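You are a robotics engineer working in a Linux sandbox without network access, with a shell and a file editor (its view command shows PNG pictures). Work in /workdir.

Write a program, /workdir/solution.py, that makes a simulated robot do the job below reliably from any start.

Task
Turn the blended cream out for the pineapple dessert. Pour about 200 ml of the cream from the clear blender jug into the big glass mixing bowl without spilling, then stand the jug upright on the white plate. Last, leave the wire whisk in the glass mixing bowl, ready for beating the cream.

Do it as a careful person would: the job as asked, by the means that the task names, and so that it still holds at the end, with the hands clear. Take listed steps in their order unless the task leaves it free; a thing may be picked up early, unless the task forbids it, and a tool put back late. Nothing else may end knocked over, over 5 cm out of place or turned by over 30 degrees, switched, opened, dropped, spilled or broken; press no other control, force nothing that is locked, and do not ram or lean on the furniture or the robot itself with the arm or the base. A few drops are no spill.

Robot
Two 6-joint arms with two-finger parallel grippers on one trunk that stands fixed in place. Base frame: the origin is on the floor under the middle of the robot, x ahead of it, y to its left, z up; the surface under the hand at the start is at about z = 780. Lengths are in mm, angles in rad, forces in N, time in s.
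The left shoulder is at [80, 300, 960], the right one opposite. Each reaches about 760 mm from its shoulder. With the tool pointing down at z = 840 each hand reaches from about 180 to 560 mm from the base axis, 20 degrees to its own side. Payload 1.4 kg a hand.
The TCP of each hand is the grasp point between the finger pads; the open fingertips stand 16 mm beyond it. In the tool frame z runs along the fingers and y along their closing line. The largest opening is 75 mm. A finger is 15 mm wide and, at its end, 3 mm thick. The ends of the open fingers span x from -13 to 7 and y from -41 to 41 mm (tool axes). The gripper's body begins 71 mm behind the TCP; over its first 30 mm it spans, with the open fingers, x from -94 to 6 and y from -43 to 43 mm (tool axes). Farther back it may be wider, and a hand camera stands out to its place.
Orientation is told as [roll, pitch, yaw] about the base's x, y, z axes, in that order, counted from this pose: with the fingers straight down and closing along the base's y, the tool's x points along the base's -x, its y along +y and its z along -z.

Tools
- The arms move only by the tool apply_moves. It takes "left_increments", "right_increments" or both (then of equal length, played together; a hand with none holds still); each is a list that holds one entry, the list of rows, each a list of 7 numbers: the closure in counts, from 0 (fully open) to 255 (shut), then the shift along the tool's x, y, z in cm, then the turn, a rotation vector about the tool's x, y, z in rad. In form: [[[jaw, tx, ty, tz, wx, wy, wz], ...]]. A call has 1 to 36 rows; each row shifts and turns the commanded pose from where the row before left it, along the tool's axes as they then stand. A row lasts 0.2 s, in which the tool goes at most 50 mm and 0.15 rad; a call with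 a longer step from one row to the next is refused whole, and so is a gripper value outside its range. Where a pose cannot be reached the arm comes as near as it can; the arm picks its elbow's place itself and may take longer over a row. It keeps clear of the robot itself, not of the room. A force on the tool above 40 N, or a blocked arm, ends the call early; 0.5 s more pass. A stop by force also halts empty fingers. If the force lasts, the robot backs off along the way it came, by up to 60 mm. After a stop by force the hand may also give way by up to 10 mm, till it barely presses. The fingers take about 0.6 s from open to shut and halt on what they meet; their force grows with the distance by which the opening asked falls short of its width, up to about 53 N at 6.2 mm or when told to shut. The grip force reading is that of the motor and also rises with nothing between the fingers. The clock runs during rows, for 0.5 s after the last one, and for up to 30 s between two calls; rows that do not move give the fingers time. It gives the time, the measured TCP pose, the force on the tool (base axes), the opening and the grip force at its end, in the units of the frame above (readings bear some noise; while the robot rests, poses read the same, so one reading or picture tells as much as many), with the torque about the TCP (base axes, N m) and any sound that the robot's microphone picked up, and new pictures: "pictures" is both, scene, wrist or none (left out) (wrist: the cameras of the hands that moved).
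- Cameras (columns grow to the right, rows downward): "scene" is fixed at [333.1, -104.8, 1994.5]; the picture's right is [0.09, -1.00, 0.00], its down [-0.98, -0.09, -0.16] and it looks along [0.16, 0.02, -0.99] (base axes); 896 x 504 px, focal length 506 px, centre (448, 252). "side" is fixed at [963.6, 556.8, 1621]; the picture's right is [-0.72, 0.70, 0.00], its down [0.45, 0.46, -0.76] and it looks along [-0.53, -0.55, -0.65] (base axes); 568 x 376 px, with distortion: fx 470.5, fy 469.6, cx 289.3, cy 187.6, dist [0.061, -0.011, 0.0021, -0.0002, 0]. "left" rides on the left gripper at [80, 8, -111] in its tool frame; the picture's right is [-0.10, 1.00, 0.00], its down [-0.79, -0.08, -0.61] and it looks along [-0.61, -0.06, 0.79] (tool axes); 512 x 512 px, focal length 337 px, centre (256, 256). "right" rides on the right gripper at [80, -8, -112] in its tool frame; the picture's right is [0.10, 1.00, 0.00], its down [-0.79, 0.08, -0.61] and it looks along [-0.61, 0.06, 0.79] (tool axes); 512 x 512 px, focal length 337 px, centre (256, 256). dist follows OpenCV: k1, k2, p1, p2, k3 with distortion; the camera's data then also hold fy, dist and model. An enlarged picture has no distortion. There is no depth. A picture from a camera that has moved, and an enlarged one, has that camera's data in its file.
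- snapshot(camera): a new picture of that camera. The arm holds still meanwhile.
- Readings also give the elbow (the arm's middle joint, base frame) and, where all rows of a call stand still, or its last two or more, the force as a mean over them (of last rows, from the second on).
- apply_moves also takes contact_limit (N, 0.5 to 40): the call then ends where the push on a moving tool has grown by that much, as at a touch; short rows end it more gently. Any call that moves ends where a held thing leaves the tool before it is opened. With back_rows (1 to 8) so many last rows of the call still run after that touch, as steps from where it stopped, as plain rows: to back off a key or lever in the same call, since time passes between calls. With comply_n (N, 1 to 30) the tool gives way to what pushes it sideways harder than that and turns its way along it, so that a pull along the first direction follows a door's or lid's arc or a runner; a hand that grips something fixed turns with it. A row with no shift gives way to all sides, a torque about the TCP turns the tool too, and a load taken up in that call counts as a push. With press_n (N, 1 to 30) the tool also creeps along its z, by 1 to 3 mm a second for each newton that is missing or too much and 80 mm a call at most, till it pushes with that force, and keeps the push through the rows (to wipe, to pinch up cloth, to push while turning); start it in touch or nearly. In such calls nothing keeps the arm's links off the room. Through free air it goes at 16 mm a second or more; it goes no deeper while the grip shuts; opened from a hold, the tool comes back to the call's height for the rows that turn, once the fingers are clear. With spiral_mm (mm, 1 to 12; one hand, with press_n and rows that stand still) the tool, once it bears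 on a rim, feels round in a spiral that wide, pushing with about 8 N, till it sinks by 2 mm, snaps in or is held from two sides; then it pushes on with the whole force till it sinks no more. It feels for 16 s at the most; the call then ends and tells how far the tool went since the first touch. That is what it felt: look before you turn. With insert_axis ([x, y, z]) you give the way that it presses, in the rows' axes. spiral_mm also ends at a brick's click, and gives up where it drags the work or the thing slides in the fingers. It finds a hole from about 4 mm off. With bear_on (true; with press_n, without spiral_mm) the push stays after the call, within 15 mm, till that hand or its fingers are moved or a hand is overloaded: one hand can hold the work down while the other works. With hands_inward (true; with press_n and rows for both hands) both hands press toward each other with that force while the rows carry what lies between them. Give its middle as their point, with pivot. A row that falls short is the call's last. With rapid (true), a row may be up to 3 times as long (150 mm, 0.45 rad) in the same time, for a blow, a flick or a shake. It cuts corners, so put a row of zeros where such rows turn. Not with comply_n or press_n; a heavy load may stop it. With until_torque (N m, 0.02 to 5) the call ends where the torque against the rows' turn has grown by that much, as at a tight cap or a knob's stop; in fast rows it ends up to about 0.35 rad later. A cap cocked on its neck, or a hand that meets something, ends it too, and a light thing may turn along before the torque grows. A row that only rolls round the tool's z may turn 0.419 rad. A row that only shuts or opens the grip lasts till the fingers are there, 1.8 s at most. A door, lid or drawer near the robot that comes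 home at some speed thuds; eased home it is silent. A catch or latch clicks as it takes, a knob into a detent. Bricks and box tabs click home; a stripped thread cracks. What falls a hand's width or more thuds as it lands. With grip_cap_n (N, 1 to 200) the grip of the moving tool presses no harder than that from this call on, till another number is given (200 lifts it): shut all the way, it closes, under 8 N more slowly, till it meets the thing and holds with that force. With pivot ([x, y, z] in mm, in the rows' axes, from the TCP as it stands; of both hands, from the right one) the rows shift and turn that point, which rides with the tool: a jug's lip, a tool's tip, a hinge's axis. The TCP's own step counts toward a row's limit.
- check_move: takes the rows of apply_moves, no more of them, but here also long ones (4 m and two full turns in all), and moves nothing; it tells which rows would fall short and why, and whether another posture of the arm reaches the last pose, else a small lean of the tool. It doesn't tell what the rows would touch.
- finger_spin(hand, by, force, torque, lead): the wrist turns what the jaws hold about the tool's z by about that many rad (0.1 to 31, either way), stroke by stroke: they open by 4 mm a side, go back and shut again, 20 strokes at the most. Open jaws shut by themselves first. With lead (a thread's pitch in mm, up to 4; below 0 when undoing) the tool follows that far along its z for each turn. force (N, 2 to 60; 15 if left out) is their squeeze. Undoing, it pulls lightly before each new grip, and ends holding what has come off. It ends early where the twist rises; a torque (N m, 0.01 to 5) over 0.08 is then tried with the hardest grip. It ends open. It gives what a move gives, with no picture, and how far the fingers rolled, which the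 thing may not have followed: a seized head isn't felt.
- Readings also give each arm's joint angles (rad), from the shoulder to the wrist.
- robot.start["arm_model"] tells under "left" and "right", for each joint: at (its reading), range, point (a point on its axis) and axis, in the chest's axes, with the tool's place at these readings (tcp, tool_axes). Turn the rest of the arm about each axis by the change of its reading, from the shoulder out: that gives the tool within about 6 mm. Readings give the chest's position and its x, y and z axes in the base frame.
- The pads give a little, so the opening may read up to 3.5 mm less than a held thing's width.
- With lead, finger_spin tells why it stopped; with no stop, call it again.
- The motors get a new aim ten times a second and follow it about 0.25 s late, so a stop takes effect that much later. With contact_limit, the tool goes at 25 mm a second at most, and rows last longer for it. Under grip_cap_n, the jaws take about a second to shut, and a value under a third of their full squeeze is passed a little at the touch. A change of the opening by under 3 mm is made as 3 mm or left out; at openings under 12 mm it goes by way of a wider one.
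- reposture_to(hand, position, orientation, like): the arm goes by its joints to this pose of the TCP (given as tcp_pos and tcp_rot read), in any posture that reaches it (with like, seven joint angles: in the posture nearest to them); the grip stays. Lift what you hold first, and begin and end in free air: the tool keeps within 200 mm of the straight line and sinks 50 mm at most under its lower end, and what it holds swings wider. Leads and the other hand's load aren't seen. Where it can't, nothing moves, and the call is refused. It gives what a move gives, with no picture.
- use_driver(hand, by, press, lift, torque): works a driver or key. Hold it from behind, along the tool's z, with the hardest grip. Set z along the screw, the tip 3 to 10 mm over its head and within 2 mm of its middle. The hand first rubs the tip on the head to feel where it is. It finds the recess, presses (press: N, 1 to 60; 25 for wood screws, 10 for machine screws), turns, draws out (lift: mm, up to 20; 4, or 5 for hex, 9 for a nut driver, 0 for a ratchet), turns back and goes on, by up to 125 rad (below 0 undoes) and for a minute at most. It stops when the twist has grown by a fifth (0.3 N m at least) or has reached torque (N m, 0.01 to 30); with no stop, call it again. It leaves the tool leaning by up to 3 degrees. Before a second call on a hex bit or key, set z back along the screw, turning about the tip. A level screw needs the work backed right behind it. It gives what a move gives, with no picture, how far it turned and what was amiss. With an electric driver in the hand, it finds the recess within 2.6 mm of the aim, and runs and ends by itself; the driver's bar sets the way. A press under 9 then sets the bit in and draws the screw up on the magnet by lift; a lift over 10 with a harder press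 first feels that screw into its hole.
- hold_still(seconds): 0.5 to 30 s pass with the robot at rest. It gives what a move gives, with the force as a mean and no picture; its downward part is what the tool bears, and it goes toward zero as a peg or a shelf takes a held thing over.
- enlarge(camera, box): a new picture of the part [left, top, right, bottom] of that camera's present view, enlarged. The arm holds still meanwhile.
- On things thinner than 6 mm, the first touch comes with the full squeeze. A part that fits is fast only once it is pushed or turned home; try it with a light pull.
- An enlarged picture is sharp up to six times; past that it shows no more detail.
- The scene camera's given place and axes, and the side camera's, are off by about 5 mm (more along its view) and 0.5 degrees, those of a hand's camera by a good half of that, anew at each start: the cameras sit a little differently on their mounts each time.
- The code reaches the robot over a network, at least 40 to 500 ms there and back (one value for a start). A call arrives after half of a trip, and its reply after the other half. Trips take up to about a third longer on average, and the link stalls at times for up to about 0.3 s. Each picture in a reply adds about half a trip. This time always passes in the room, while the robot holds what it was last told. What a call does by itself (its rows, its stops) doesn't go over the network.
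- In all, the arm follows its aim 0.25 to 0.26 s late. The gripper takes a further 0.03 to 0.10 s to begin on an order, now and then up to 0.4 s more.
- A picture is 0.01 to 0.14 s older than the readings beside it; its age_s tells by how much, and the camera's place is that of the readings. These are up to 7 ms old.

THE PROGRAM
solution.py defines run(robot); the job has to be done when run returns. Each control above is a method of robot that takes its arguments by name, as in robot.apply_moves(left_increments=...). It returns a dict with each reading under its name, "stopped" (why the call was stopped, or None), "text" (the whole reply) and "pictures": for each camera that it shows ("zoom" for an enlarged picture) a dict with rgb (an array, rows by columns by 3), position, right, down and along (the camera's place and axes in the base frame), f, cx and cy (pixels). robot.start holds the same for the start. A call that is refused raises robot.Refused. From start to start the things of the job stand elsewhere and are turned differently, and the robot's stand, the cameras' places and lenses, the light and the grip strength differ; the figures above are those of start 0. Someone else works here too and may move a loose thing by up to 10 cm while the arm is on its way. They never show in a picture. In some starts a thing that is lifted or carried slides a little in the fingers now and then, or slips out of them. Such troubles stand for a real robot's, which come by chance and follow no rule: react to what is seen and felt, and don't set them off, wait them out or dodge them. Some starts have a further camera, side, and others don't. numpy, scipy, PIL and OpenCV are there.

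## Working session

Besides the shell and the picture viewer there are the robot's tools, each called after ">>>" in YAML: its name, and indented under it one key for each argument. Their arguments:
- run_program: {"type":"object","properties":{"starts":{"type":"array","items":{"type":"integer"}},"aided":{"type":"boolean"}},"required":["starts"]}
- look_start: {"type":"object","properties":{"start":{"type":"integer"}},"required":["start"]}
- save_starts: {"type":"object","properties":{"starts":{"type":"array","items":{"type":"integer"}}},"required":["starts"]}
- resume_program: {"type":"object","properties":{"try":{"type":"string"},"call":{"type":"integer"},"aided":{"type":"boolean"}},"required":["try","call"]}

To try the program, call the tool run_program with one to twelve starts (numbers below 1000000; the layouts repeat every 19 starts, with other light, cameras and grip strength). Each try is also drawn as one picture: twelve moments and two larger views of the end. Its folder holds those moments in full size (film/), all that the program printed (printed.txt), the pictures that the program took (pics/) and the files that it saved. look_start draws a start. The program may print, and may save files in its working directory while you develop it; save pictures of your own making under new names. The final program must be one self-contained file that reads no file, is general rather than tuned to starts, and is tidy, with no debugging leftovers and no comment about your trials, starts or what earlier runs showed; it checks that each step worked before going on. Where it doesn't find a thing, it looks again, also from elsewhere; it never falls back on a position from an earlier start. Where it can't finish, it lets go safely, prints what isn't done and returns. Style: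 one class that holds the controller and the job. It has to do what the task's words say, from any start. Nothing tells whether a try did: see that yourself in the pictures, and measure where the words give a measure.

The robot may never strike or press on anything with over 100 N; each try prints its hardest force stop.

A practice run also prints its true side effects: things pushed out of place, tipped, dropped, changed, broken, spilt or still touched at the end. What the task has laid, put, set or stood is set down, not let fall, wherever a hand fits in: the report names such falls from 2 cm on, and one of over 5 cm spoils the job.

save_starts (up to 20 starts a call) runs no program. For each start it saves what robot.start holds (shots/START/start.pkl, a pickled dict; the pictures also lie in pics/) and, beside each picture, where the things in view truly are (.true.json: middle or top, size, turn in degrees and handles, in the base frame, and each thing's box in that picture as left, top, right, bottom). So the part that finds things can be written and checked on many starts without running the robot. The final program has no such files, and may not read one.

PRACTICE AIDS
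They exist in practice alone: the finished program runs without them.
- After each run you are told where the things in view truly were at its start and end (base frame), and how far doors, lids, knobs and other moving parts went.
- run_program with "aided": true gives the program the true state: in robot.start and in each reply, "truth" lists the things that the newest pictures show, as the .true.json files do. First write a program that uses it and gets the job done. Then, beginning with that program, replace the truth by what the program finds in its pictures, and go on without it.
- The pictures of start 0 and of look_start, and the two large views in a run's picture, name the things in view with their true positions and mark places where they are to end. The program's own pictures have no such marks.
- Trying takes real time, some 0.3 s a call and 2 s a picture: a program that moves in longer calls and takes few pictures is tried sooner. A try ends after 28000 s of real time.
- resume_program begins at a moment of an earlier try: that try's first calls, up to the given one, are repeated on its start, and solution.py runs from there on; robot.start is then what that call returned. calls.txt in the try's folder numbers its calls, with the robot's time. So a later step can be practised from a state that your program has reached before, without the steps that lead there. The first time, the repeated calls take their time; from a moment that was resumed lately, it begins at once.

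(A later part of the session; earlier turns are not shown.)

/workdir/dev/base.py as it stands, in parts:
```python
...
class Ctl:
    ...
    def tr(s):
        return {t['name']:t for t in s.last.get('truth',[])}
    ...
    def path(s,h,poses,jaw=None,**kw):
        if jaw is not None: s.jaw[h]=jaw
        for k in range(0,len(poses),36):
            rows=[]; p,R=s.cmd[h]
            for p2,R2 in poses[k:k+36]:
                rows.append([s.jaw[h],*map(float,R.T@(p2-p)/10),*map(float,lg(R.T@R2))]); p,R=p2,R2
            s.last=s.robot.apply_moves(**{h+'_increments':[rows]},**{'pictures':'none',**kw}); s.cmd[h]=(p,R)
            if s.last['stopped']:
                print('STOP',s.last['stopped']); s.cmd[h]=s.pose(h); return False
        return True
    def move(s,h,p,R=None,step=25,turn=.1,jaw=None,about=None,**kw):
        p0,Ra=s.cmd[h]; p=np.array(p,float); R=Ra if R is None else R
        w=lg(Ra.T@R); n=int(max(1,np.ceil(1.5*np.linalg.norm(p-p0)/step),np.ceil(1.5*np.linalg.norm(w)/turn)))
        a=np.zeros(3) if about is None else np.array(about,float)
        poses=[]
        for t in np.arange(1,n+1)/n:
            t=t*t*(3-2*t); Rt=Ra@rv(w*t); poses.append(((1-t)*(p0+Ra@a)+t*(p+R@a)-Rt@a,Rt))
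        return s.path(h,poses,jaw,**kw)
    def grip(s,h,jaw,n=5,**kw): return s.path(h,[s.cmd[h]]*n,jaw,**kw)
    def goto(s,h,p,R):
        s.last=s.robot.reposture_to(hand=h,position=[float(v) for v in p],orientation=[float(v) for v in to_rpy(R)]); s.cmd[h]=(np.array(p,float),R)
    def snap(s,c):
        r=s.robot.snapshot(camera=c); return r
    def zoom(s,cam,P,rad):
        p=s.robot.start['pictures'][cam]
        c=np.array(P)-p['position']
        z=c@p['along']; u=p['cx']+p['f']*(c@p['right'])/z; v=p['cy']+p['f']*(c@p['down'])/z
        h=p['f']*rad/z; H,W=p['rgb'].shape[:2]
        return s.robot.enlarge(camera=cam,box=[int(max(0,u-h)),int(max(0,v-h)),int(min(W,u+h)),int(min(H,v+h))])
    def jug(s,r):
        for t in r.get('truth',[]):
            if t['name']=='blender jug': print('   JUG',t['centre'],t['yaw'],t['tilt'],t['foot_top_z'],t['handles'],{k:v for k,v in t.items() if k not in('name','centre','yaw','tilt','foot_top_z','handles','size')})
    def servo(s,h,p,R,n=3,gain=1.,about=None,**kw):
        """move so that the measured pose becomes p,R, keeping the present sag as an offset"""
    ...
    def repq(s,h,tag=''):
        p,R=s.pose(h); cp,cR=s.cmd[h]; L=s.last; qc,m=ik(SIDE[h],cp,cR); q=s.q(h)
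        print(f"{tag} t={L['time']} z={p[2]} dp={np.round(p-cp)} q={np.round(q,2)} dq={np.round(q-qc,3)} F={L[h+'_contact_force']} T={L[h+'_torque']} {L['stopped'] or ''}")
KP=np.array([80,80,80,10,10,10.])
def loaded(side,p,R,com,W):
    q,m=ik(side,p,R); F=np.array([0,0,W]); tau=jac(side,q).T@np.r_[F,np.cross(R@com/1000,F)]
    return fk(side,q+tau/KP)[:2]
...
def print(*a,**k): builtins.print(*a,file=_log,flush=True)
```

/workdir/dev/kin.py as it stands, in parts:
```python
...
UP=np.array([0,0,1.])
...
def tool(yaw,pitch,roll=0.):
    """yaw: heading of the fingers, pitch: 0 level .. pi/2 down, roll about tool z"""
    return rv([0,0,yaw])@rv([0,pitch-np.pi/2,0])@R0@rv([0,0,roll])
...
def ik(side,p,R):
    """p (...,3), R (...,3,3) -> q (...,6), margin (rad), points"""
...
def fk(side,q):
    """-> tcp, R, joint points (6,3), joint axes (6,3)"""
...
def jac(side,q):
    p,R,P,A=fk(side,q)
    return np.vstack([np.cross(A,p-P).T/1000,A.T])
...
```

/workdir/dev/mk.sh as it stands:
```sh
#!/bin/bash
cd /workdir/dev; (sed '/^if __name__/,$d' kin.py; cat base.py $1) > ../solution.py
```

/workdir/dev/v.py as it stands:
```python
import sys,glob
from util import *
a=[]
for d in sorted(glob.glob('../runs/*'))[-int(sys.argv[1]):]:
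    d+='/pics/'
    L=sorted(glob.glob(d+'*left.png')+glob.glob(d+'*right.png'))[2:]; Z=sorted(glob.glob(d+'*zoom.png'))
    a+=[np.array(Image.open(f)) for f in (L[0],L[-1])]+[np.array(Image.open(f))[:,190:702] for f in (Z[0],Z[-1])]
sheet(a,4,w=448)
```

>>> run_program:
  starts: [16]
  aided: true

```text
start 16: the program ran to its end; ended at 31 s after 27 calls; force stops 0; side effects: jug is still touched; picture: runs/008_start16/film.png
truly, at the start (base frame, mm): blender jug middle [650.0, 50.0, 891.0], turned -90.0 degrees; glass mixing bowl middle [613.0, -195.0, 830.0], turned -6.0 degrees; side plate middle [571.0, 275.0, 790.0], turned -180.0 degrees; whisk middle [438.0, -22.0, 807.0], turned -89.0 degrees; teaspoon middle [792.0, 224.0, 834.0], turned -75.0 degrees; small black cup middle [798.0, 195.0, 808.0], turned -90.0 degrees; filler cap middle [765.0, 500.0, 801.0], turned -70.0 degrees; drinking glass middle [808.0, -190.0, 826.0], turned -90.0 degrees; blender lid middle [765.0, 500.0, 792.0], turned -70.0 degrees
truly, at the end (base frame, mm): blender jug middle [643.0, 64.0, 891.0], turned -93.0 degrees; glass mixing bowl middle [613.0, -195.0, 830.0], turned -6.0 degrees; side plate middle [571.0, 275.0, 790.0], turned -180.0 degrees; whisk middle [438.0, -22.0, 807.0], turned -89.0 degrees; teaspoon middle [792.0, 224.0, 834.0], turned -75.0 degrees; small black cup middle [798.0, 195.0, 808.0], turned -90.0 degrees; blender speed dial middle [807.0, 9.0, 857.0], turned to 0.0 degrees (shut 0.0, open 135.0); pulse button middle [813.0, 4.0, 818.0], slid to -0.0 (shut 0.0, open 3.0); blender base middle [895.0, 9.0, 857.0], turned -90.0 degrees; pineapple piece middle [917.0, 268.0, 814.0], turned 66.0 degrees;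 pineapple piece middle [926.0, 242.0, 806.0], turned -31.0 degrees; pineapple piece middle [930.0, 249.0, 814.0], turned -24.0 degrees; pineapple piece middle [927.0, 287.0, 821.0], turned -87.0 degrees; pineapple piece middle [941.0, 256.0, 823.0], turned 39.0 degrees; pineapple piece middle [934.0, 268.0, 814.0], turned 98.0 degrees; pineapple piece middle [947.0, 241.0, 797.0], turned 74.0 degrees
truly, parts that move: blender speed dial turns from 0 (shut) to 135 (open) degrees: 0 at the start, 0 to 0 on the way, 0 at the end; pulse button slides from 0 (shut) to 3 (open) mm: -0 at the start, -0 to -0 on the way, -0 at the end
```

```bash
cd /workdir/runs/; for d in $(ls -d */ | tail -1); do echo $d; cut -c1-230 ${d}log.txt; done; cd ../dev; python3 v.py 1
```

```text
008_start16/
at t=10.4 z=919.6 dp=[-3. -1.  6.] q=[-0.32  0.76  1.78 -0.87  0.32 -0.03] dq=[-0.004 -0.016  0.012 -0.001  0.007 -0.01 ] F=[-5.0, 0.3, 1.2] T=[-0.05, -0.08, 0.06] 
grip t=13.7 z=918.5 dp=[-3. -7.  4.] q=[-0.32  0.76  1.78 -0.88  0.31 -0.03] dq=[-0.01  -0.011  0.012 -0.012 -0.004 -0.008] F=[-4.8, 0.7, 1.9] T=[0.01, 0.08, 0.05] 
 t=13.7 p=[662.  149.7 918.5] dp=[-2.6 -6.6  4.5] dR=[-0.8 -0.6 -0.7] F=[-4.41, 0.22, 2.1] T=[0.01, 0.08, 0.05] gap=16.6 g=56.2 stop=None {}
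   JUG [649.0, 54.0, 891.0] -90.0 2 [777.0, 1006.0] [[649.0, 146.0, 933.0]] {}
W=1.5 t=16.1 z=920.0 dp=[ -6.  -5. -18.] q=[-0.32  0.76  1.77 -0.87  0.3  -0.03] dq=[-0.008  0.013  0.016  0.018 -0.011  0.012] F=[-0.7, -1.2, -3.3] T=[0.14, -0.09, 0.03] 
   JUG [649.0, 53.0, 891.0] -91.0 1 [778.0, 1005.0] [[650.0, 145.0, 933.0]] {}
W=3.0 t=18.0 z=920.8 dp=[ -9.  -3. -42.] q=[-0.32  0.76  1.77 -0.87  0.3  -0.03] dq=[-0.006  0.035  0.027  0.043 -0.017  0.028] F=[1.7, -1.1, -6.8] T=[0.26, -0.21, 0.04] 
   JUG [649.0, 53.0, 891.0] -91.0 1 [778.0, 1004.0] [[651.0, 145.0, 934.0]] {}
W=4.5 t=20.0 z=922.3 dp=[-12.  -2. -65.] q=[-0.32  0.75  1.77 -0.85  0.3  -0.03] dq=[-0.008  0.05   0.032  0.086 -0.014  0.044] F=[1.5, -1.7, -8.2] T=[0.47, -0.17, -0.07] 
   JUG [649.0, 54.0, 891.0] -91.0 1 [778.0, 1004.0] [[650.0, 145.0, 934.0]] {}
W=6.0 t=21.9 z=924.2 dp=[-14.   1. -88.] q=[-0.32  0.74  1.76 -0.82  0.3  -0.03] dq=[-0.004  0.063  0.042  0.135 -0.013  0.06 ] F=[-1.7, 0.2, -7.7] T=[0.52, -0.15, -0.05] 
   JUG [648.0, 56.0, 891.0] -91.0 1 [779.0, 1004.0] [[650.0, 147.0, 935.0]] {}
W=7.5 t=23.9 z=926.2 dp=[ -14.    3. -111.] q=[-0.32  0.73  1.76 -0.8   0.3  -0.04] dq=[-0.004  0.076  0.054  0.177 -0.006  0.076] F=[-0.1, -0.8, -11.1] T=[0.75, -0.08, -0.09] 
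   JUG [647.0, 57.0, 892.0] -90.0 2 [779.0, 1005.0] [[649.0, 148.0, 936.0]] {}
STOP stopped in row 4 (left hand): the arm was blocked; the commanded pose is now the measured one
W=9.0 t=26.4 z=923.6 dp=[0. 0. 0.] q=[-0.32  0.71  1.77 -0.74  0.31 -0.02] dq=[-0.001  0.    -0.001  0.     0.    -0.001] F=[-2.5, 1.6, 0.6] T=[0.02, -0.01, 0.05] stopped in row 4 (left hand): the arm was blocked; the commanded po
   JUG [643.0, 63.0, 891.0] -93.0 0 [779.0, 1003.0] [[647.0, 154.0, 936.0]] {}
still t=30.5 z=923.1 dp=[-0.  0. -0.] q=[-0.32  0.71  1.77 -0.74  0.31 -0.02] dq=[ 0.     0.     0.001  0.     0.    -0.003] F=[-0.3, -0.4, 0.3] T=[0.09, 0.24, -0.03] 
 t=30.5 p=[657.6 155.9 923.1] dp=[-0.1  0.1 -0.5] dR=[-0.1  0.   0.1] F=[-0.31, 0.2, 0.32] T=[0.09, 0.24, -0.03] gap=16.6 g=56.1 stop=None {'stops so far': 1}
   JUG [643.0, 64.0, 891.0] -93.0 0 [780.0, 1002.0] [[647.0, 154.0, 936.0]] {}
```

View /tmp/a.png

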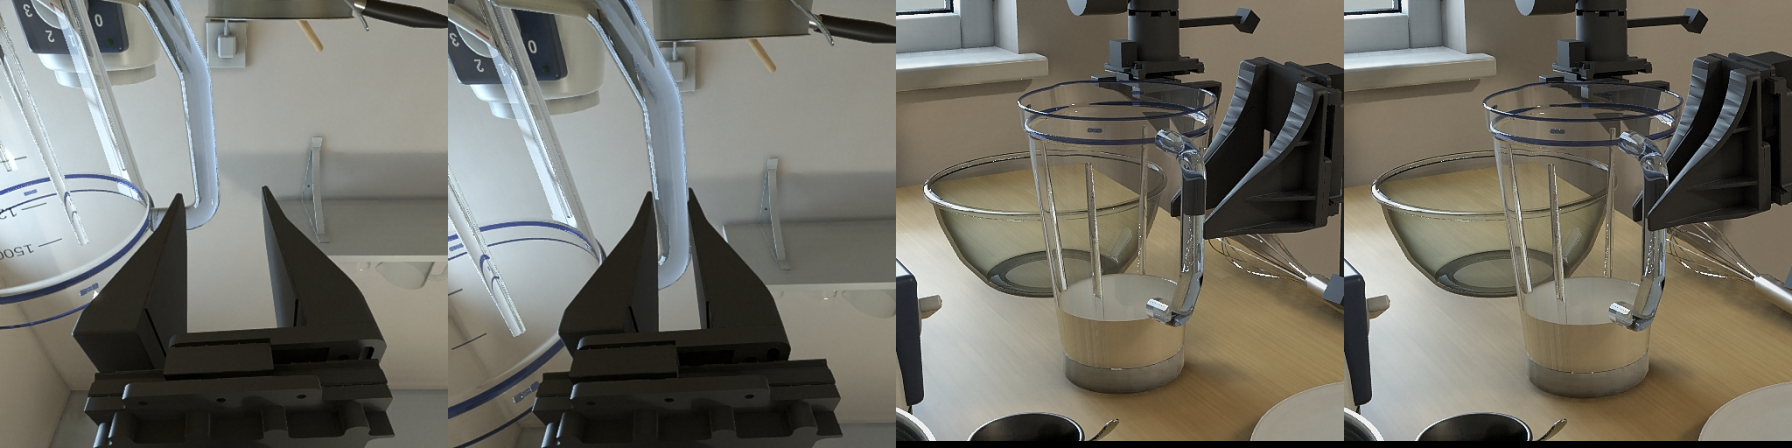

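```bash
cd /workdir/dev && cat > e6.py <<'EOF'
def run(robot):
    c=Ctl(robot); T=c.tr(); j=T['blender jug']; h='left'
    y=np.radians(j['yaw']); e=np.array([np.cos(y),np.sin(y),0]); ax=np.array([*j['centre'][:2],780])+12*e
    c.move(h,[380,280,1000])
    R=tool(y+np.pi/2,np.radians(5)); t=R[:,2]; g=ax-117*e+140*UP+12*t
    c.grip(h,120,1)
    c.goto(h,g-100*t,R)
    c.servo(h,g-50*t,R)
    c.servo(h,g,R,step=10,n=1)
    c.grip(h,255,8); c.repq(h,'grip')
    g,R=c.cmd[h]; com=R.T@(ax+90*UP-g); g=g+[0,-5,0]
    def go(tag,seq):
        ok=c.path(h,[loaded(1,g+z*UP,R,com,W) for z,W in seq]); c.repq(h,tag); c.jug(c.snap('side')); return ok
    go('slow',[(0,.25*i) for i in range(1,37)])
    go('back',[(0,9-i) for i in range(1,10)] if not c.last['stopped'] else [(0,0)]*3)
    if go('fast',[(0,i) for i in range(1,9)]+[(8*i,8) for i in range(1,11)]):
        c.last=robot.hold_still(seconds=3); c.repq(h,'still')
        if go('zero',[(80,8)]*10) and go('slowup',[(80+i,8) for i in range(20)]) and go('slowdown',[(100-i,8) for i in range(20)]) and go('up',[(80+5*i,8) for i in range(20)]):
            go('down',[(175-5*i,8) for i in range(20)])
    c.snap(h); c.jug(c.zoom('scene',ax+130*UP,170))
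EOF
./mk.sh e6.py
```

```text
(no output)
```

>>> run_program:
  starts: [16]
  aided: true

```text
start 16: the program ran to its end; ended at 29 s after 15 calls; force stops 0; side effects: jug is still touched; picture: runs/009_start16/film.png
truly, at the start (base frame, mm): blender jug middle [650.0, 50.0, 891.0], turned -90.0 degrees; glass mixing bowl middle [613.0, -195.0, 830.0], turned -6.0 degrees; side plate middle [571.0, 275.0, 790.0], turned -180.0 degrees; whisk middle [438.0, -22.0, 807.0], turned -89.0 degrees; teaspoon middle [792.0, 224.0, 834.0], turned -75.0 degrees; small black cup middle [798.0, 195.0, 808.0], turned -90.0 degrees; filler cap middle [765.0, 500.0, 801.0], turned -70.0 degrees; drinking glass middle [808.0, -190.0, 826.0], turned -90.0 degrees; blender lid middle [765.0, 500.0, 792.0], turned -70.0 degrees
truly, at the end (base frame, mm): blender jug middle [629.0, 74.0, 897.0], turned -92.0 degrees; glass mixing bowl middle [613.0, -195.0, 830.0], turned -6.0 degrees; side plate middle [571.0, 275.0, 790.0], turned -180.0 degrees; whisk middle [438.0, -22.0, 807.0], turned -89.0 degrees; teaspoon middle [792.0, 224.0, 834.0], turned -75.0 degrees; small black cup middle [798.0, 195.0, 808.0], turned -90.0 degrees; blender speed dial middle [807.0, 9.0, 857.0], turned to 0.0 degrees (shut 0.0, open 135.0); pulse button middle [813.0, 4.0, 818.0], slid to -0.0 (shut 0.0, open 3.0); blender base middle [895.0, 9.0, 857.0], turned -90.0 degrees; pineapple piece middle [917.0, 268.0, 814.0], turned 66.0 degrees; pineapple piece middle [926.0, 242.0, 806.0], turned -31.0 degrees; pineapple piece middle [930.0, 249.0, 814.0], turned -24.0 degrees; pineapple piece middle [927.0, 287.0, 821.0], turned -87.0 degrees; pineapple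 piece middle [941.0, 256.0, 823.0], turned 39.0 degrees; pineapple piece middle [934.0, 268.0, 814.0], turned 98.0 degrees; pineapple piece middle [947.0, 241.0, 797.0], turned 74.0 degrees
truly, parts that move: blender speed dial turns from 0 (shut) to 135 (open) degrees: 0 at the start, 0 to 0 on the way, 0 at the end; pulse button slides from 0 (shut) to 3 (open) mm: -0 at the start, -0 to -0 on the way, -0 at the end
```

```bash
cd /workdir/runs/; for d in $(ls -d */ | tail -1); do echo $d; cut -c1-230 ${d}log.txt; done
```

```text
009_start16/
grip t=12.4 z=919.3 dp=[-3. -7.  5.] q=[-0.32  0.76  1.77 -0.87  0.31 -0.03] dq=[-0.01  -0.011  0.009 -0.004 -0.004 -0.008] F=[-4.0, 0.1, 0.9] T=[0.0, 0.04, 0.09] 
STOP stopped in row 36 (left hand): the arm was blocked; the commanded pose is now the measured one
slow t=20.8 z=921.4 dp=[0. 0. 0.] q=[-0.33  0.76  1.76 -0.85  0.3  -0.02] dq=[ 0.    -0.001 -0.     0.001  0.     0.   ] F=[-1.0, 0.2, 0.9] T=[0.21, 0.15, -0.02] stopped in row 36 (left hand): the arm was blocked; the commanded po
   JUG [651.0, 52.0, 891.0] -90.0 0 [780.0, 1002.0] [[651.0, 143.0, 935.0]] {}
back t=22.6 z=921.2 dp=[-1. -4.  7.] q=[-0.33  0.76  1.76 -0.86  0.31 -0.02] dq=[-0.003 -0.014  0.003  0.001 -0.012  0.002] F=[-0.6, -0.2, 2.5] T=[0.27, 0.17, -0.06] 
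   JUG [651.0, 52.0, 891.0] -90.0 0 [780.0, 1002.0] [[651.0, 143.0, 935.0]] {}
STOP stopped in row 18 (left hand): the arm was blocked; the commanded pose is now the measured one
fast t=27.9 z=937.4 dp=[0. 0. 0.] q=[-0.32  0.63  1.73 -0.52  0.33  0.01] dq=[ 0.001  0.    -0.002  0.    -0.001  0.   ] F=[-3.0, 0.4, -1.2] T=[0.42, 0.18, -0.11] stopped in row 18 (left hand): the arm was blocked; the commanded p
   JUG [629.0, 74.0, 897.0] -92.0 8 [772.0, 1023.0] [[637.0, 161.0, 948.0]] {}
   JUG [629.0, 74.0, 897.0] -92.0 8 [772.0, 1023.0] [[637.0, 161.0, 948.0]] {}
```

```bash
cd /workdir/dev && cat > e7.py <<'EOF'
def run(robot):
    c=Ctl(robot); h='right'
    c.grip(h,255,3)
    for p,pitch in (([400,-330,820],90),([470,-450,820],45),([700,-480,820],45)):
        c.move(h,c.cmd[h][0]*[1,1,0]+[0,0,950])
        R=tool(-.2,np.radians(pitch)); c.move(h,np.array(p)*[1,1,0]+[0,0,950],R); c.move(h,p,R)
        for k in range(30):
            pp,Rc=c.cmd[h]
            ok=c.path(h,[(pp-4*i*UP,Rc) for i in (1,2)])
            if k>2: c.repq(h,f'{pitch} cmdz={pp[2]-8:.0f}')
            if not ok: break
EOF
./mk.sh e7.py
```

```text
(no output)
```

>>> run_program:
  starts: [16]

```text
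start 16: the program ran to its end; ended at 73 s after 52 calls; force stops 3, the hardest at 41 N; side effects: none; picture: runs/010_start16/film.png
truly, at the start (base frame, mm): blender jug middle [650.0, 50.0, 891.0], turned -90.0 degrees; glass mixing bowl middle [613.0, -195.0, 830.0], turned -6.0 degrees; side plate middle [571.0, 275.0, 790.0], turned -180.0 degrees; whisk middle [438.0, -22.0, 807.0], turned -89.0 degrees; teaspoon middle [792.0, 224.0, 834.0], turned -75.0 degrees; small black cup middle [798.0, 195.0, 808.0], turned -90.0 degrees; filler cap middle [765.0, 500.0, 801.0], turned -70.0 degrees; drinking glass middle [808.0, -190.0, 826.0], turned -90.0 degrees; blender lid middle [765.0, 500.0, 792.0], turned -70.0 degrees
truly, at the end (base frame, mm): blender jug middle [650.0, 50.0, 891.0], turned -90.0 degrees; glass mixing bowl middle [613.0, -195.0, 830.0], turned -6.0 degrees; side plate middle [571.0, 275.0, 790.0], turned -180.0 degrees; whisk middle [438.0, -22.0, 807.0], turned -89.0 degrees; drinking glass middle [808.0, -190.0, 826.0], turned -90.0 degrees; blue bowl middle [958.0, -223.0, 811.0], turned -90.0 degrees; teaspoon middle [792.0, 224.0, 834.0], turned -75.0 degrees; small black cup middle [798.0, 195.0, 808.0], turned -90.0 degrees; filler cap middle [765.0, 500.0, 801.0], turned -70.0 degrees; blender lid middle [765.0, 500.0, 792.0], turned -70.0 degrees
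```

```bash
cd /workdir/runs/; for d in $(ls -d */ | tail -1); do echo $d; cut -c1-200 ${d}log.txt | grep -B3 -A1 STOP; wc -l ${d}log.txt; tail -2 ${d}log.txt | cut -c1-200; done
```

```text
010_start16/
90 cmdz=740 t=18.8 z=792.8 dp=[ 2.  1. 53.] q=[-0.1   0.63  1.76  0.74  0.    0.1 ] dq=[ 0.002 -0.12  -0.045  0.165  0.002 -0.003] F=[-4.5, -0.3, 28.9] T=[0.02, -0.14, 0.0] 
90 cmdz=732 t=20.0 z=789.3 dp=[ 1.  0. 57.] q=[-0.1   0.65  1.76  0.75  0.    0.1 ] dq=[ 0.002 -0.127 -0.052  0.19   0.002 -0.003] F=[-5.0, 0.5, 31.0] T=[-0.07, -0.13, 0.01] 
90 cmdz=724 t=21.1 z=788.8 dp=[ 0.  1. 65.] q=[-0.1   0.65  1.75  0.75  0.    0.1 ] dq=[ 0.002 -0.145 -0.057  0.216  0.002 -0.003] F=[-3.7, 0.2, 35.3] T=[-0.03, -0.12, 0.04] 
STOP stopped in row 2 (right hand): the force on the tool passed its limit at 41 N (the readings are from after the stop); the commanded pose is now the measured one
90 cmdz=716 t=22.4 z=795.3 dp=[0. 0. 0.] q=[-0.1   0.65  1.75  0.81  0.01  0.09] dq=[-0.001  0.001  0.     0.    -0.001 -0.   ] F=[-0.4, 0.2, 0.9] T=[0.06, 0.09, -0.01] stopped in row 2 (right hand): 
--
45 cmdz=772 t=37.9 z=792.2 dp=[17. -5. 20.] q=[-0.39  0.54  2.22 -0.47  0.13 -0.13] dq=[ 0.002 -0.024 -0.012 -0.041  0.002  0.007] F=[-6.1, 2.1, 12.0] T=[-0.01, 0.13, -0.08] 
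45 cmdz=764 t=39.1 z=791.3 dp=[21. -7. 27.] q=[-0.39  0.55  2.23 -0.52  0.14 -0.13] dq=[ 0.001 -0.038 -0.011 -0.056  0.007  0.007] F=[-11.6, 4.5, 16.9] T=[0.0, 0.13, -0.02] 
45 cmdz=756 t=40.2 z=791.0 dp=[25. -9. 35.] q=[-0.39  0.56  2.23 -0.56  0.15 -0.13] dq=[-0.003 -0.051 -0.009 -0.069  0.014  0.007] F=[-14.9, 5.0, 20.1] T=[0.0, 0.12, -0.02] 
STOP stopped in row 2 (right hand): the force on the tool passed its limit at 40 N (the readings are from after the stop); the commanded pose is now the measured one
45 cmdz=748 t=41.6 z=793.0 dp=[0. 0. 0.] q=[-0.39  0.58  2.23 -0.6   0.15 -0.13] dq=[-0.001  0.    -0.    -0.    -0.     0.   ] F=[-1.4, 0.8, 1.6] T=[0.01, 0.08, -0.04] stopped in row 2 (right hand): 
--
45 cmdz=684 t=69.7 z=788.8 dp=[ 18. -11. 105.] q=[-0.3   1.28  0.82  0.08  0.07 -0.07] dq=[-0.012 -0.312  0.325 -0.184  0.014 -0.008] F=[-13.9, 2.2, 23.3] T=[0.37, 1.83, 0.18] 
45 cmdz=676 t=70.8 z=788.3 dp=[ 19. -12. 112.] q=[-0.3   1.29  0.81  0.09  0.07 -0.07] dq=[-0.012 -0.34   0.352 -0.182  0.014 -0.008] F=[-16.4, 4.7, 26.0] T=[0.38, 1.95, 0.07] 
45 cmdz=668 t=72.0 z=787.9 dp=[ 21. -13. 120.] q=[-0.3   1.3   0.78  0.11  0.07 -0.07] dq=[-0.012 -0.365  0.374 -0.18   0.012 -0.008] F=[-18.6, 5.3, 29.2] T=[0.43, 1.95, 0.13] 
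STOP stopped in row 2 (right hand): the force on the tool passed its limit at 40 N (the readings are from after the stop); the commanded pose is now the measured one
45 cmdz=660 t=73.3 z=794.5 dp=[0. 0. 0.] q=[-0.3   1.3   0.76  0.12  0.07 -0.07] dq=[-0.    -0.    -0.     0.     0.001  0.001] F=[4.1, -1.1, 0.9] T=[0.0, 0.12, -0.03] stopped in row 2 (right hand): t
36 010_start16/log.txt
STOP stopped in row 2 (right hand): the force on the tool passed its limit at 40 N (the readings are from after the stop); the commanded pose is now the measured one
45 cmdz=660 t=73.3 z=794.5 dp=[0. 0. 0.] q=[-0.3   1.3   0.76  0.12  0.07 -0.07] dq=[-0.    -0.    -0.     0.     0.001  0.001] F=[4.1, -1.1, 0.9] T=[0.0, 0.12, -0.03] stopped in row 2 (right hand): t
```

```bash
cd /workdir/dev && cat > e8.py <<'EOF'
def run(robot):
    c=Ctl(robot); T=c.tr(); j=T['blender jug']; h='right'
    c.grip(h,255,3)
    for p,pitch in (([400,-330,800],90),):
        c.move(h,c.cmd[h][0]*[1,1,0]+[0,0,950])
        R=tool(-.2,np.radians(pitch)); c.move(h,np.array(p)*[1,1,0]+[0,0,950],R); c.move(h,p,R)
        for k in range(8):
            pp,Rc=c.cmd[h]
            ok=c.path(h,[(pp-4*i*UP,Rc) for i in (1,2)+(2,)*10])
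            if k>2: c.repq(h,f'{pitch} cmdz={pp[2]-8:.0f}')
            if not ok: break
    c.move(h,c.cmd[h][0]*[1,1,0]+[0,0,950])
    h='left'
    y=np.radians(j['yaw']); e=np.array([np.cos(y),np.sin(y),0]); ax=np.array([*j['centre'][:2],780])+12*e
    c.move(h,[380,280,1000])
    R=tool(y+np.pi/2,np.radians(5)); t=R[:,2]; g=ax-117*e+140*UP+12*t
    c.grip(h,120,1)
    c.goto(h,g-100*t,R)
    c.servo(h,g-50*t,R)
    c.servo(h,g,R,step=10,n=1)
    c.grip(h,255,8); c.repq(h,'grip')
    g,R=c.cmd[h]; com=R.T@(ax+90*UP-g); g=g+[0,-5,0]
    def go(tag,seq,**kw):
        ok=c.path(h,[loaded(1,g+z*UP,R,com,W) for z,W in seq],**kw); c.repq(h,tag); return ok
    for W in np.arange(2,12,.75):
        if not go(f'W={W}',[(0,W-.4)]+[(0,W)]*11): break
    c.jug(c.snap('side'))
    go('back',[(0,0)]*3)
    go('fast',[(0,i) for i in range(1,10)]+[(8*i,9) for i in range(1,11)]+[(80,9-.5*i) for i in range(1,5)])
    c.jug(c.snap('side'))
    c.last=robot.hold_still(seconds=3); c.repq(h,'still')
EOF
./mk.sh e8.py
```

```text
(no output)
```

>>> run_program:
  starts: [16]
  aided: true

```text
start 16: the program ran to its end; ended at 89 s after 34 calls; force stops 0; side effects: jug is still touched; picture: runs/011_start16/film.png
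truly, at the start (base frame, mm): blender jug middle [650.0, 50.0, 891.0], turned -90.0 degrees; glass mixing bowl middle [613.0, -195.0, 830.0], turned -6.0 degrees; side plate middle [571.0, 275.0, 790.0], turned -180.0 degrees; whisk middle [438.0, -22.0, 807.0], turned -89.0 degrees; teaspoon middle [792.0, 224.0, 834.0], turned -75.0 degrees; small black cup middle [798.0, 195.0, 808.0], turned -90.0 degrees; filler cap middle [765.0, 500.0, 801.0], turned -70.0 degrees; drinking glass middle [808.0, -190.0, 826.0], turned -90.0 degrees; blender lid middle [765.0, 500.0, 792.0], turned -70.0 degrees
truly, at the end (base frame, mm): blender jug middle [632.0, 75.0, 898.0], turned -90.0 degrees; glass mixing bowl middle [613.0, -195.0, 830.0], turned -6.0 degrees; side plate middle [571.0, 275.0, 790.0], turned -180.0 degrees; whisk middle [438.0, -22.0, 807.0], turned -89.0 degrees; teaspoon middle [792.0, 224.0, 834.0], turned -75.0 degrees; small black cup middle [798.0, 195.0, 808.0], turned -90.0 degrees; blender speed dial middle [807.0, 9.0, 857.0], turned to 0.0 degrees (shut 0.0, open 135.0); pulse button middle [813.0, 4.0, 818.0], slid to -0.0 (shut 0.0, open 3.0); blender base middle [895.0, 9.0, 857.0], turned -90.0 degrees; pineapple piece middle [917.0, 268.0, 814.0], turned 66.0 degrees; pineapple piece middle [926.0, 242.0, 806.0], turned -31.0 degrees; pineapple piece middle [930.0, 249.0, 814.0], turned -24.0 degrees; pineapple piece middle [927.0, 287.0, 821.0], turned -87.0 degrees; pineapple piece middle [941.0, 256.0, 823.0], turned 39.0 degrees; pineapple piece middle [934.0, 268.0, 814.0], turned 98.0 degrees; pineapple piece middle [947.0, 241.0, 797.0], turned 74.0 degrees
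truly, parts that move: blender speed dial turns from 0 (shut) to 135 (open) degrees: 0 at the start, 0 to 0 on the way, 0 at the end; pulse button slides from 0 (shut) to 3 (open) mm: -0 at the start, -0 to -0 on the way, -0 at the end
```

```bash
cd /workdir/runs/; for d in $(ls -d */ | tail -1); do echo $d; cut -c1-190 ${d}log.txt; done
```

```text
011_start16/
90 cmdz=768 t=20.1 z=794.1 dp=[ 3.  2. 26.] q=[-0.1   0.62  1.77  0.74  0.    0.1 ] dq=[ 0.003 -0.06  -0.024  0.072  0.004 -0.   ] F=[-1.8, -0.1, 14.0] T=[0.02, 0.0, 0.02] 
90 cmdz=760 t=23.2 z=793.7 dp=[ 3.  1. 34.] q=[-0.1   0.63  1.77  0.74  0.    0.1 ] dq=[ 0.003 -0.077 -0.029  0.096  0.004 -0.   ] F=[-2.6, 0.5, 18.5] T=[-0.03, -0.03, 0.02] 
90 cmdz=752 t=26.4 z=793.5 dp=[ 3.  2. 42.] q=[-0.1   0.63  1.77  0.74  0.    0.1 ] dq=[ 0.003 -0.096 -0.033  0.12   0.004 -0.   ] F=[-3.1, 0.4, 23.6] T=[-0.05, -0.07, 0.0] 
90 cmdz=744 t=29.6 z=793.1 dp=[ 3.  1. 49.] q=[-0.1   0.63  1.76  0.74  0.    0.1 ] dq=[ 0.002 -0.11  -0.044  0.149  0.005 -0.   ] F=[-5.2, 0.0, 27.0] T=[-0.02, -0.05, -0.02] 
90 cmdz=736 t=32.7 z=791.4 dp=[ 2.  1. 55.] q=[-0.1   0.64  1.76  0.74  0.    0.1 ] dq=[ 0.002 -0.124 -0.05   0.176  0.005 -0.   ] F=[-4.5, -0.6, 30.5] T=[-0.03, -0.1, 0.0] 
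grip t=48.5 z=919.8 dp=[-2. -6.  5.] q=[-0.32  0.76  1.77 -0.87  0.31 -0.03] dq=[-0.01  -0.01   0.003 -0.001 -0.    -0.005] F=[-3.1, 0.2, 1.3] T=[0.05, 0.08, 0.0] 
W=2.0 t=51.7 z=921.1 dp=[ -6.  -0. -20.] q=[-0.33  0.76  1.76 -0.87  0.31 -0.03] dq=[-0.001  0.005  0.015  0.049 -0.009  0.018] F=[-4.7, 1.2, -0.5] T=[0.23, 0.01, -0.09] 
W=2.75 t=54.9 z=921.5 dp=[ -8.   1. -29.] q=[-0.33  0.76  1.76 -0.87  0.31 -0.03] dq=[-0.001  0.011  0.019  0.067 -0.008  0.027] F=[-3.5, 1.6, -1.1] T=[0.29, 0.02, -0.1] 
W=3.5 t=58.1 z=921.8 dp=[ -9.   2. -38.] q=[-0.33  0.76  1.76 -0.87  0.31 -0.03] dq=[-0.001  0.014  0.023  0.086 -0.01   0.035] F=[-1.3, -0.8, -0.6] T=[0.44, 0.11, -0.02] 
W=4.25 t=61.2 z=922.1 dp=[-10.   3. -48.] q=[-0.33  0.76  1.76 -0.87  0.31 -0.03] dq=[-0.001  0.022  0.026  0.103 -0.009  0.044] F=[-2.5, -0.1, -1.6] T=[0.44, 0.19, -0.05] 
W=5.0 t=64.4 z=922.3 dp=[-11.   3. -58.] q=[-0.33  0.76  1.76 -0.87  0.31 -0.03] dq=[-0.001  0.028  0.03   0.122 -0.009  0.053] F=[-2.3, -0.3, -3.0] T=[0.57, 0.08, -0.04] 
W=5.75 t=67.6 z=922.6 dp=[-12.   4. -67.] q=[-0.33  0.76  1.76 -0.87  0.31 -0.04] dq=[-0.001  0.034  0.034  0.138 -0.009  0.06 ] F=[-0.2, -0.4, -4.7] T=[0.62, -0.01, -0.01] 
W=6.5 t=70.7 z=923.3 dp=[-13.   4. -76.] q=[-0.33  0.76  1.76 -0.87  0.31 -0.04] dq=[-0.003  0.04   0.038  0.155 -0.006  0.068] F=[-1.2, -0.4, -4.3] T=[0.63, 0.09, -0.09] 
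W=7.25 t=73.9 z=923.6 dp=[-13.   4. -86.] q=[-0.33  0.76  1.76 -0.87  0.31 -0.04] dq=[-0.003  0.046  0.04   0.174 -0.006  0.075] F=[-0.7, -0.5, -5.6] T=[0.72, 0.03, -0.09] 
STOP stopped in row 12 (left hand): the arm was blocked; the commanded pose is now the measured one
W=8.0 t=77.6 z=921.5 dp=[0. 0. 0.] q=[-0.33  0.76  1.76 -0.86  0.3  -0.02] dq=[ 0.    -0.001 -0.     0.001 -0.001  0.   ] F=[-0.8, -1.0, 0.4] T=[0.2, 0.19, -0.05] stopped in row 12 (left han
   JUG [650.0, 51.0, 891.0] -91.0 0 [779.0, 1002.0] [[651.0, 143.0, 934.0]] {}
back t=79.3 z=921.6 dp=[-0. -4.  6.] q=[-0.33  0.76  1.76 -0.86  0.3  -0.02] dq=[-0.003 -0.013  0.     0.003 -0.016  0.005] F=[-2.7, 1.0, 0.8] T=[0.17, 0.04, -0.13] 
STOP stopped in row 23 (left hand): the arm was blocked; the commanded pose is now the measured one
fast t=85.2 z=938.8 dp=[0. 0. 0.] q=[-0.32  0.63  1.72 -0.5   0.33  0.  ] dq=[-0.001  0.001 -0.001  0.001  0.     0.   ] F=[-0.1, 0.2, -1.4] T=[0.43, 0.22, -0.09] stopped in row 23 (left han
   JUG [632.0, 75.0, 898.0] -90.0 9 [771.0, 1025.0] [[638.0, 162.0, 949.0]] {}
still t=89.3 z=938.8 dp=[ 0. -0.  0.] q=[-0.32  0.63  1.72 -0.5   0.33  0.  ] dq=[-0.001  0.001  0.001 -0.001  0.    -0.002] F=[0.0, 0.6, -0.4] T=[0.44, 0.29, -0.13] 
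```

```bash
cd /workdir/dev && cat > e9.py <<'EOF'
def run(robot):
    c=Ctl(robot); h='right'
    c.grip(h,255,3)
    def ramp(tag,p,R,seq):
        c.move(h,c.cmd[h][0]*[1,1,0]+[0,0,930]); c.move(h,np.array(p)*[1,1,0]+[0,0,930],R); c.move(h,p,R)
        for F in seq:
            ok=c.move(h,*loaded(-1,np.array(p,float),R,np.zeros(3),-F),step=10,turn=.05) and c.grip(h,255,6)
            c.repq(h,f'{tag} F={F}')
            if not ok: break
    ramp('far',[560,-500,796],tool(-.38,np.radians(80)),[8,12,14,16,18,20,22,24])
    ramp('j4',[620,-520,796],tool(-.38,np.radians(50)),[4,8,10,12,14,16,18,20,22])
EOF
./mk.sh e9.py
```

```text
(no output)
```

>>> run_program:
  starts: [16]

```text
start 16: the program ran to its end; ended at 67 s after 36 calls; force stops 0; side effects: none; picture: runs/012_start16/film.png
truly, at the start (base frame, mm): blender jug middle [650.0, 50.0, 891.0], turned -90.0 degrees; glass mixing bowl middle [613.0, -195.0, 830.0], turned -6.0 degrees; side plate middle [571.0, 275.0, 790.0], turned -180.0 degrees; whisk middle [438.0, -22.0, 807.0], turned -89.0 degrees; teaspoon middle [792.0, 224.0, 834.0], turned -75.0 degrees; small black cup middle [798.0, 195.0, 808.0], turned -90.0 degrees; filler cap middle [765.0, 500.0, 801.0], turned -70.0 degrees; drinking glass middle [808.0, -190.0, 826.0], turned -90.0 degrees; blender lid middle [765.0, 500.0, 792.0], turned -70.0 degrees
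truly, at the end (base frame, mm): blender jug middle [650.0, 50.0, 891.0], turned -90.0 degrees; glass mixing bowl middle [613.0, -195.0, 830.0], turned -6.0 degrees; side plate middle [571.0, 275.0, 790.0], turned -180.0 degrees; whisk middle [438.0, -22.0, 807.0], turned -89.0 degrees; drinking glass middle [808.0, -190.0, 826.0], turned -90.0 degrees; teaspoon middle [792.0, 224.0, 834.0], turned -75.0 degrees; small black cup middle [798.0, 195.0, 808.0], turned -90.0 degrees; filler cap middle [765.0, 500.0, 801.0], turned -70.0 degrees; blender lid middle [765.0, 500.0, 792.0], turned -70.0 degrees
```

```bash
cd /workdir/runs/; for d in $(ls -d */ | tail -1); do echo $d; cut -c1-190 ${d}log.txt; done
```

```text
012_start16/
far F=8 t=12.8 z=795.2 dp=[-31.  50.  32.] q=[-0.3   0.94  1.18  0.86 -0.   -0.04] dq=[ 0.076 -0.529  0.917 -0.446 -0.    -0.035] F=[-1.3, 1.4, 9.5] T=[-0.01, -0.05, 0.05] 
far F=12 t=16.2 z=794.1 dp=[-24.  47.  46.] q=[-0.3   0.94  1.18  0.87 -0.   -0.04] dq=[ 0.076 -0.552  0.899 -0.441 -0.    -0.035] F=[-2.2, 1.4, 13.5] T=[-0.02, -0.04, 0.02] 
far F=14 t=19.3 z=793.7 dp=[-20.  45.  54.] q=[-0.3   0.95  1.16  0.88 -0.   -0.04] dq=[ 0.076 -0.556  0.878 -0.429 -0.    -0.035] F=[-1.1, 0.8, 16.2] T=[0.0, 0.02, 0.0] 
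far F=16 t=22.4 z=793.6 dp=[-16.  44.  61.] q=[-0.3   0.95  1.17  0.87 -0.   -0.04] dq=[ 0.076 -0.57   0.878 -0.433 -0.    -0.035] F=[0.6, 0.7, 19.6] T=[0.02, 0.01, 0.03] 
far F=18 t=25.6 z=793.1 dp=[-13.  42.  68.] q=[-0.3   0.95  1.16  0.88 -0.   -0.03] dq=[ 0.076 -0.579  0.866 -0.428 -0.    -0.033] F=[-0.5, -0.6, 21.5] T=[0.02, 0.02, 0.04] 
far F=20 t=28.7 z=792.8 dp=[-9. 41. 75.] q=[-0.3   0.96  1.16  0.88  0.   -0.03] dq=[ 0.076 -0.589  0.855 -0.421  0.002 -0.033] F=[-1.7, 1.8, 23.7] T=[-0.01, 0.0, -0.04] 
far F=22 t=31.8 z=790.9 dp=[-6. 39. 80.] q=[-0.3   0.97  1.15  0.9  -0.   -0.03] dq=[ 0.076 -0.59   0.839 -0.409 -0.    -0.033] F=[-0.7, 1.2, 26.7] T=[0.02, 0.02, 0.07] 
far F=24 t=35.0 z=788.5 dp=[-2. 38. 85.] q=[-0.3   0.97  1.15  0.9  -0.   -0.03] dq=[ 0.076 -0.6    0.834 -0.41  -0.    -0.033] F=[-0.2, 0.1, 28.1] T=[0.04, 0.03, -0.04] 
j4 F=4 t=47.8 z=793.2 dp=[-28.  54.  25.] q=[-0.3   0.79  1.59  0.08  0.01 -0.03] dq=[ 0.074 -0.258  0.423 -0.239  0.013 -0.031] F=[-5.2, 1.3, 13.1] T=[-0.01, 0.01, 0.01] 
j4 F=8 t=51.7 z=792.2 dp=[-8. 46. 50.] q=[-0.3   0.79  1.59  0.08  0.01 -0.03] dq=[ 0.074 -0.285  0.404 -0.284  0.013 -0.031] F=[-7.6, 1.0, 18.5] T=[0.02, -0.02, 0.03] 
j4 F=10 t=55.1 z=791.5 dp=[ 3. 41. 62.] q=[-0.3   0.8   1.59  0.09  0.01 -0.03] dq=[ 0.072 -0.296  0.391 -0.301  0.013 -0.031] F=[-6.8, 2.0, 21.5] T=[-0.02, 0.03, 0.02] 
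j4 F=12 t=58.4 z=790.6 dp=[14. 37. 72.] q=[-0.3   0.8   1.59  0.09  0.01 -0.03] dq=[ 0.072 -0.311  0.384 -0.328  0.013 -0.031] F=[-8.2, 2.1, 24.4] T=[-0.01, -0.07, -0.01] 
j4 F=14 t=61.7 z=788.4 dp=[25. 33. 81.] q=[-0.3   0.8   1.59  0.09  0.01 -0.03] dq=[ 0.074 -0.32   0.373 -0.35   0.01  -0.031] F=[-8.6, 2.9, 27.1] T=[0.04, -0.1, -0.01] 
j4 F=16 t=65.1 z=784.2 dp=[35. 28. 87.] q=[-0.3   0.81  1.58  0.1   0.01 -0.03] dq=[ 0.072 -0.326  0.361 -0.365  0.012 -0.031] F=[-8.2, 2.5, 29.7] T=[0.0, -0.14, -0.02] 
STOP stopped in row 3 (right hand): the arm was blocked (hand on something outside); the commanded pose is now the measured one
j4 F=18 t=66.7 z=794.8 dp=[0. 0. 0.] q=[-0.3   0.79  1.58  0.09  0.01 -0.03] dq=[-0.001 -0.     0.002  0.001  0.001 -0.001] F=[-1.3, 0.8, 4.5] T=[-0.03, 0.07, -0.02] stopped in row 3 (right 
```

```bash
cd /workdir/dev && python3 - <<'EOF'
s=open('base.py').read()
s=s.replace("""            if s.last['stopped']:""","""            for k_,v_ in s.last.items():
                if 'reach' in k_ or 'short' in k_: print('SHORT',k_,v_)
            if s.last['stopped']:""")
open('base.py','w').write(s)
from kin import *
for r in (420,450,480,520,560,600,640):
    print(r,[ (pt,np.round(ik(-1,np.array([60+r,-300,796.]),tool(0,np.radians(pt)))[1],2)) for pt in (90,80,70,60,50)])
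EOF
cat > e9.py <<'EOF'
def run(robot):
    c=Ctl(robot); h='right'
    c.grip(h,255,3)
    def ramp(tag,p,R,seq):
        q,m=ik(-1,np.array(p,float),R)
        c.move(h,c.cmd[h][0]+[0,0,25]); c.move(h,np.array(p)+[0,0,40],R); c.move(h,p,R)
        for dq in seq:
            ok=c.move(h,*fk(-1,q+dq)[:2],step=10,turn=.05) and c.grip(h,255,6)
            c.repq(h,f'{tag}')
            if not ok: break
    e=np.array([np.cos(.4),-np.sin(.4),0]); b=np.array([60,-300,794])
    p=b+480*e; R=tool(-.4,np.radians(85)); J=jac(-1,ik(-1,p,R)[0])
    ramp('far',p,R,[-F*J[2]/KP*[1,1,1,.5,1,1] for F in (10,14,17,20,23,26,29)])
    p=b+560*e; R=tool(-.4,np.radians(55)); J=jac(-1,ik(-1,p,R)[0])
    ramp('j4',p,R,[-F*J[2]/KP for F in (6,9,12,14,16,18,20,22,24)])
EOF
./mk.sh e9.py
```

```text
420 [(90, np.float64(0.56)), (80, np.float64(0.85)), (70, np.float64(1.15)), (60, np.float64(1.03)), (50, np.float64(0.83))]
450 [(90, np.float64(0.36)), (80, np.float64(0.76)), (70, np.float64(1.07)), (60, np.float64(1.18)), (50, np.float64(0.97))]
480 [(90, np.float64(0.06)), (80, np.float64(0.48)), (70, np.float64(0.9)), (60, np.float64(1.31)), (50, np.float64(1.12))]
520 [(90, np.float64(-0.33)), (80, np.float64(0.08)), (70, np.float64(0.51)), (60, np.float64(0.93)), (50, np.float64(1.33))]
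560 [(90, np.float64(-0.73)), (80, np.float64(-0.31)), (70, np.float64(0.11)), (60, np.float64(0.53)), (50, np.float64(0.94))]
600 [(90, np.float64(-1.12)), (80, np.float64(-0.71)), (70, np.float64(-0.28)), (60, np.float64(0.14)), (50, np.float64(0.54))]
640 [(90, np.float64(-1.52)), (80, np.float64(-1.11)), (70, np.float64(-0.68)), (60, np.float64(-0.26)), (50, np.float64(0.15))]
```

>>> run_program:
  starts: [16]

```text
start 16: the program ran to its end; ended at 56 s after 32 calls; force stops 0; side effects: none; picture: runs/013_start16/film.png
truly, at the start (base frame, mm): blender jug middle [650.0, 50.0, 891.0], turned -90.0 degrees; glass mixing bowl middle [613.0, -195.0, 830.0], turned -6.0 degrees; side plate middle [571.0, 275.0, 790.0], turned -180.0 degrees; whisk middle [438.0, -22.0, 807.0], turned -89.0 degrees; teaspoon middle [792.0, 224.0, 834.0], turned -75.0 degrees; small black cup middle [798.0, 195.0, 808.0], turned -90.0 degrees; filler cap middle [765.0, 500.0, 801.0], turned -70.0 degrees; drinking glass middle [808.0, -190.0, 826.0], turned -90.0 degrees; blender lid middle [765.0, 500.0, 792.0], turned -70.0 degrees
truly, at the end (base frame, mm): blender jug middle [650.0, 50.0, 891.0], turned -90.0 degrees; glass mixing bowl middle [613.0, -195.0, 830.0], turned -6.0 degrees; side plate middle [571.0, 275.0, 790.0], turned -180.0 degrees; whisk middle [438.0, -22.0, 807.0], turned -89.0 degrees; drinking glass middle [808.0, -190.0, 826.0], turned -90.0 degrees; teaspoon middle [792.0, 224.0, 834.0], turned -75.0 degrees; small black cup middle [798.0, 195.0, 808.0], turned -90.0 degrees; filler cap middle [765.0, 500.0, 801.0], turned -70.0 degrees; blender lid middle [765.0, 500.0, 792.0], turned -70.0 degrees
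```

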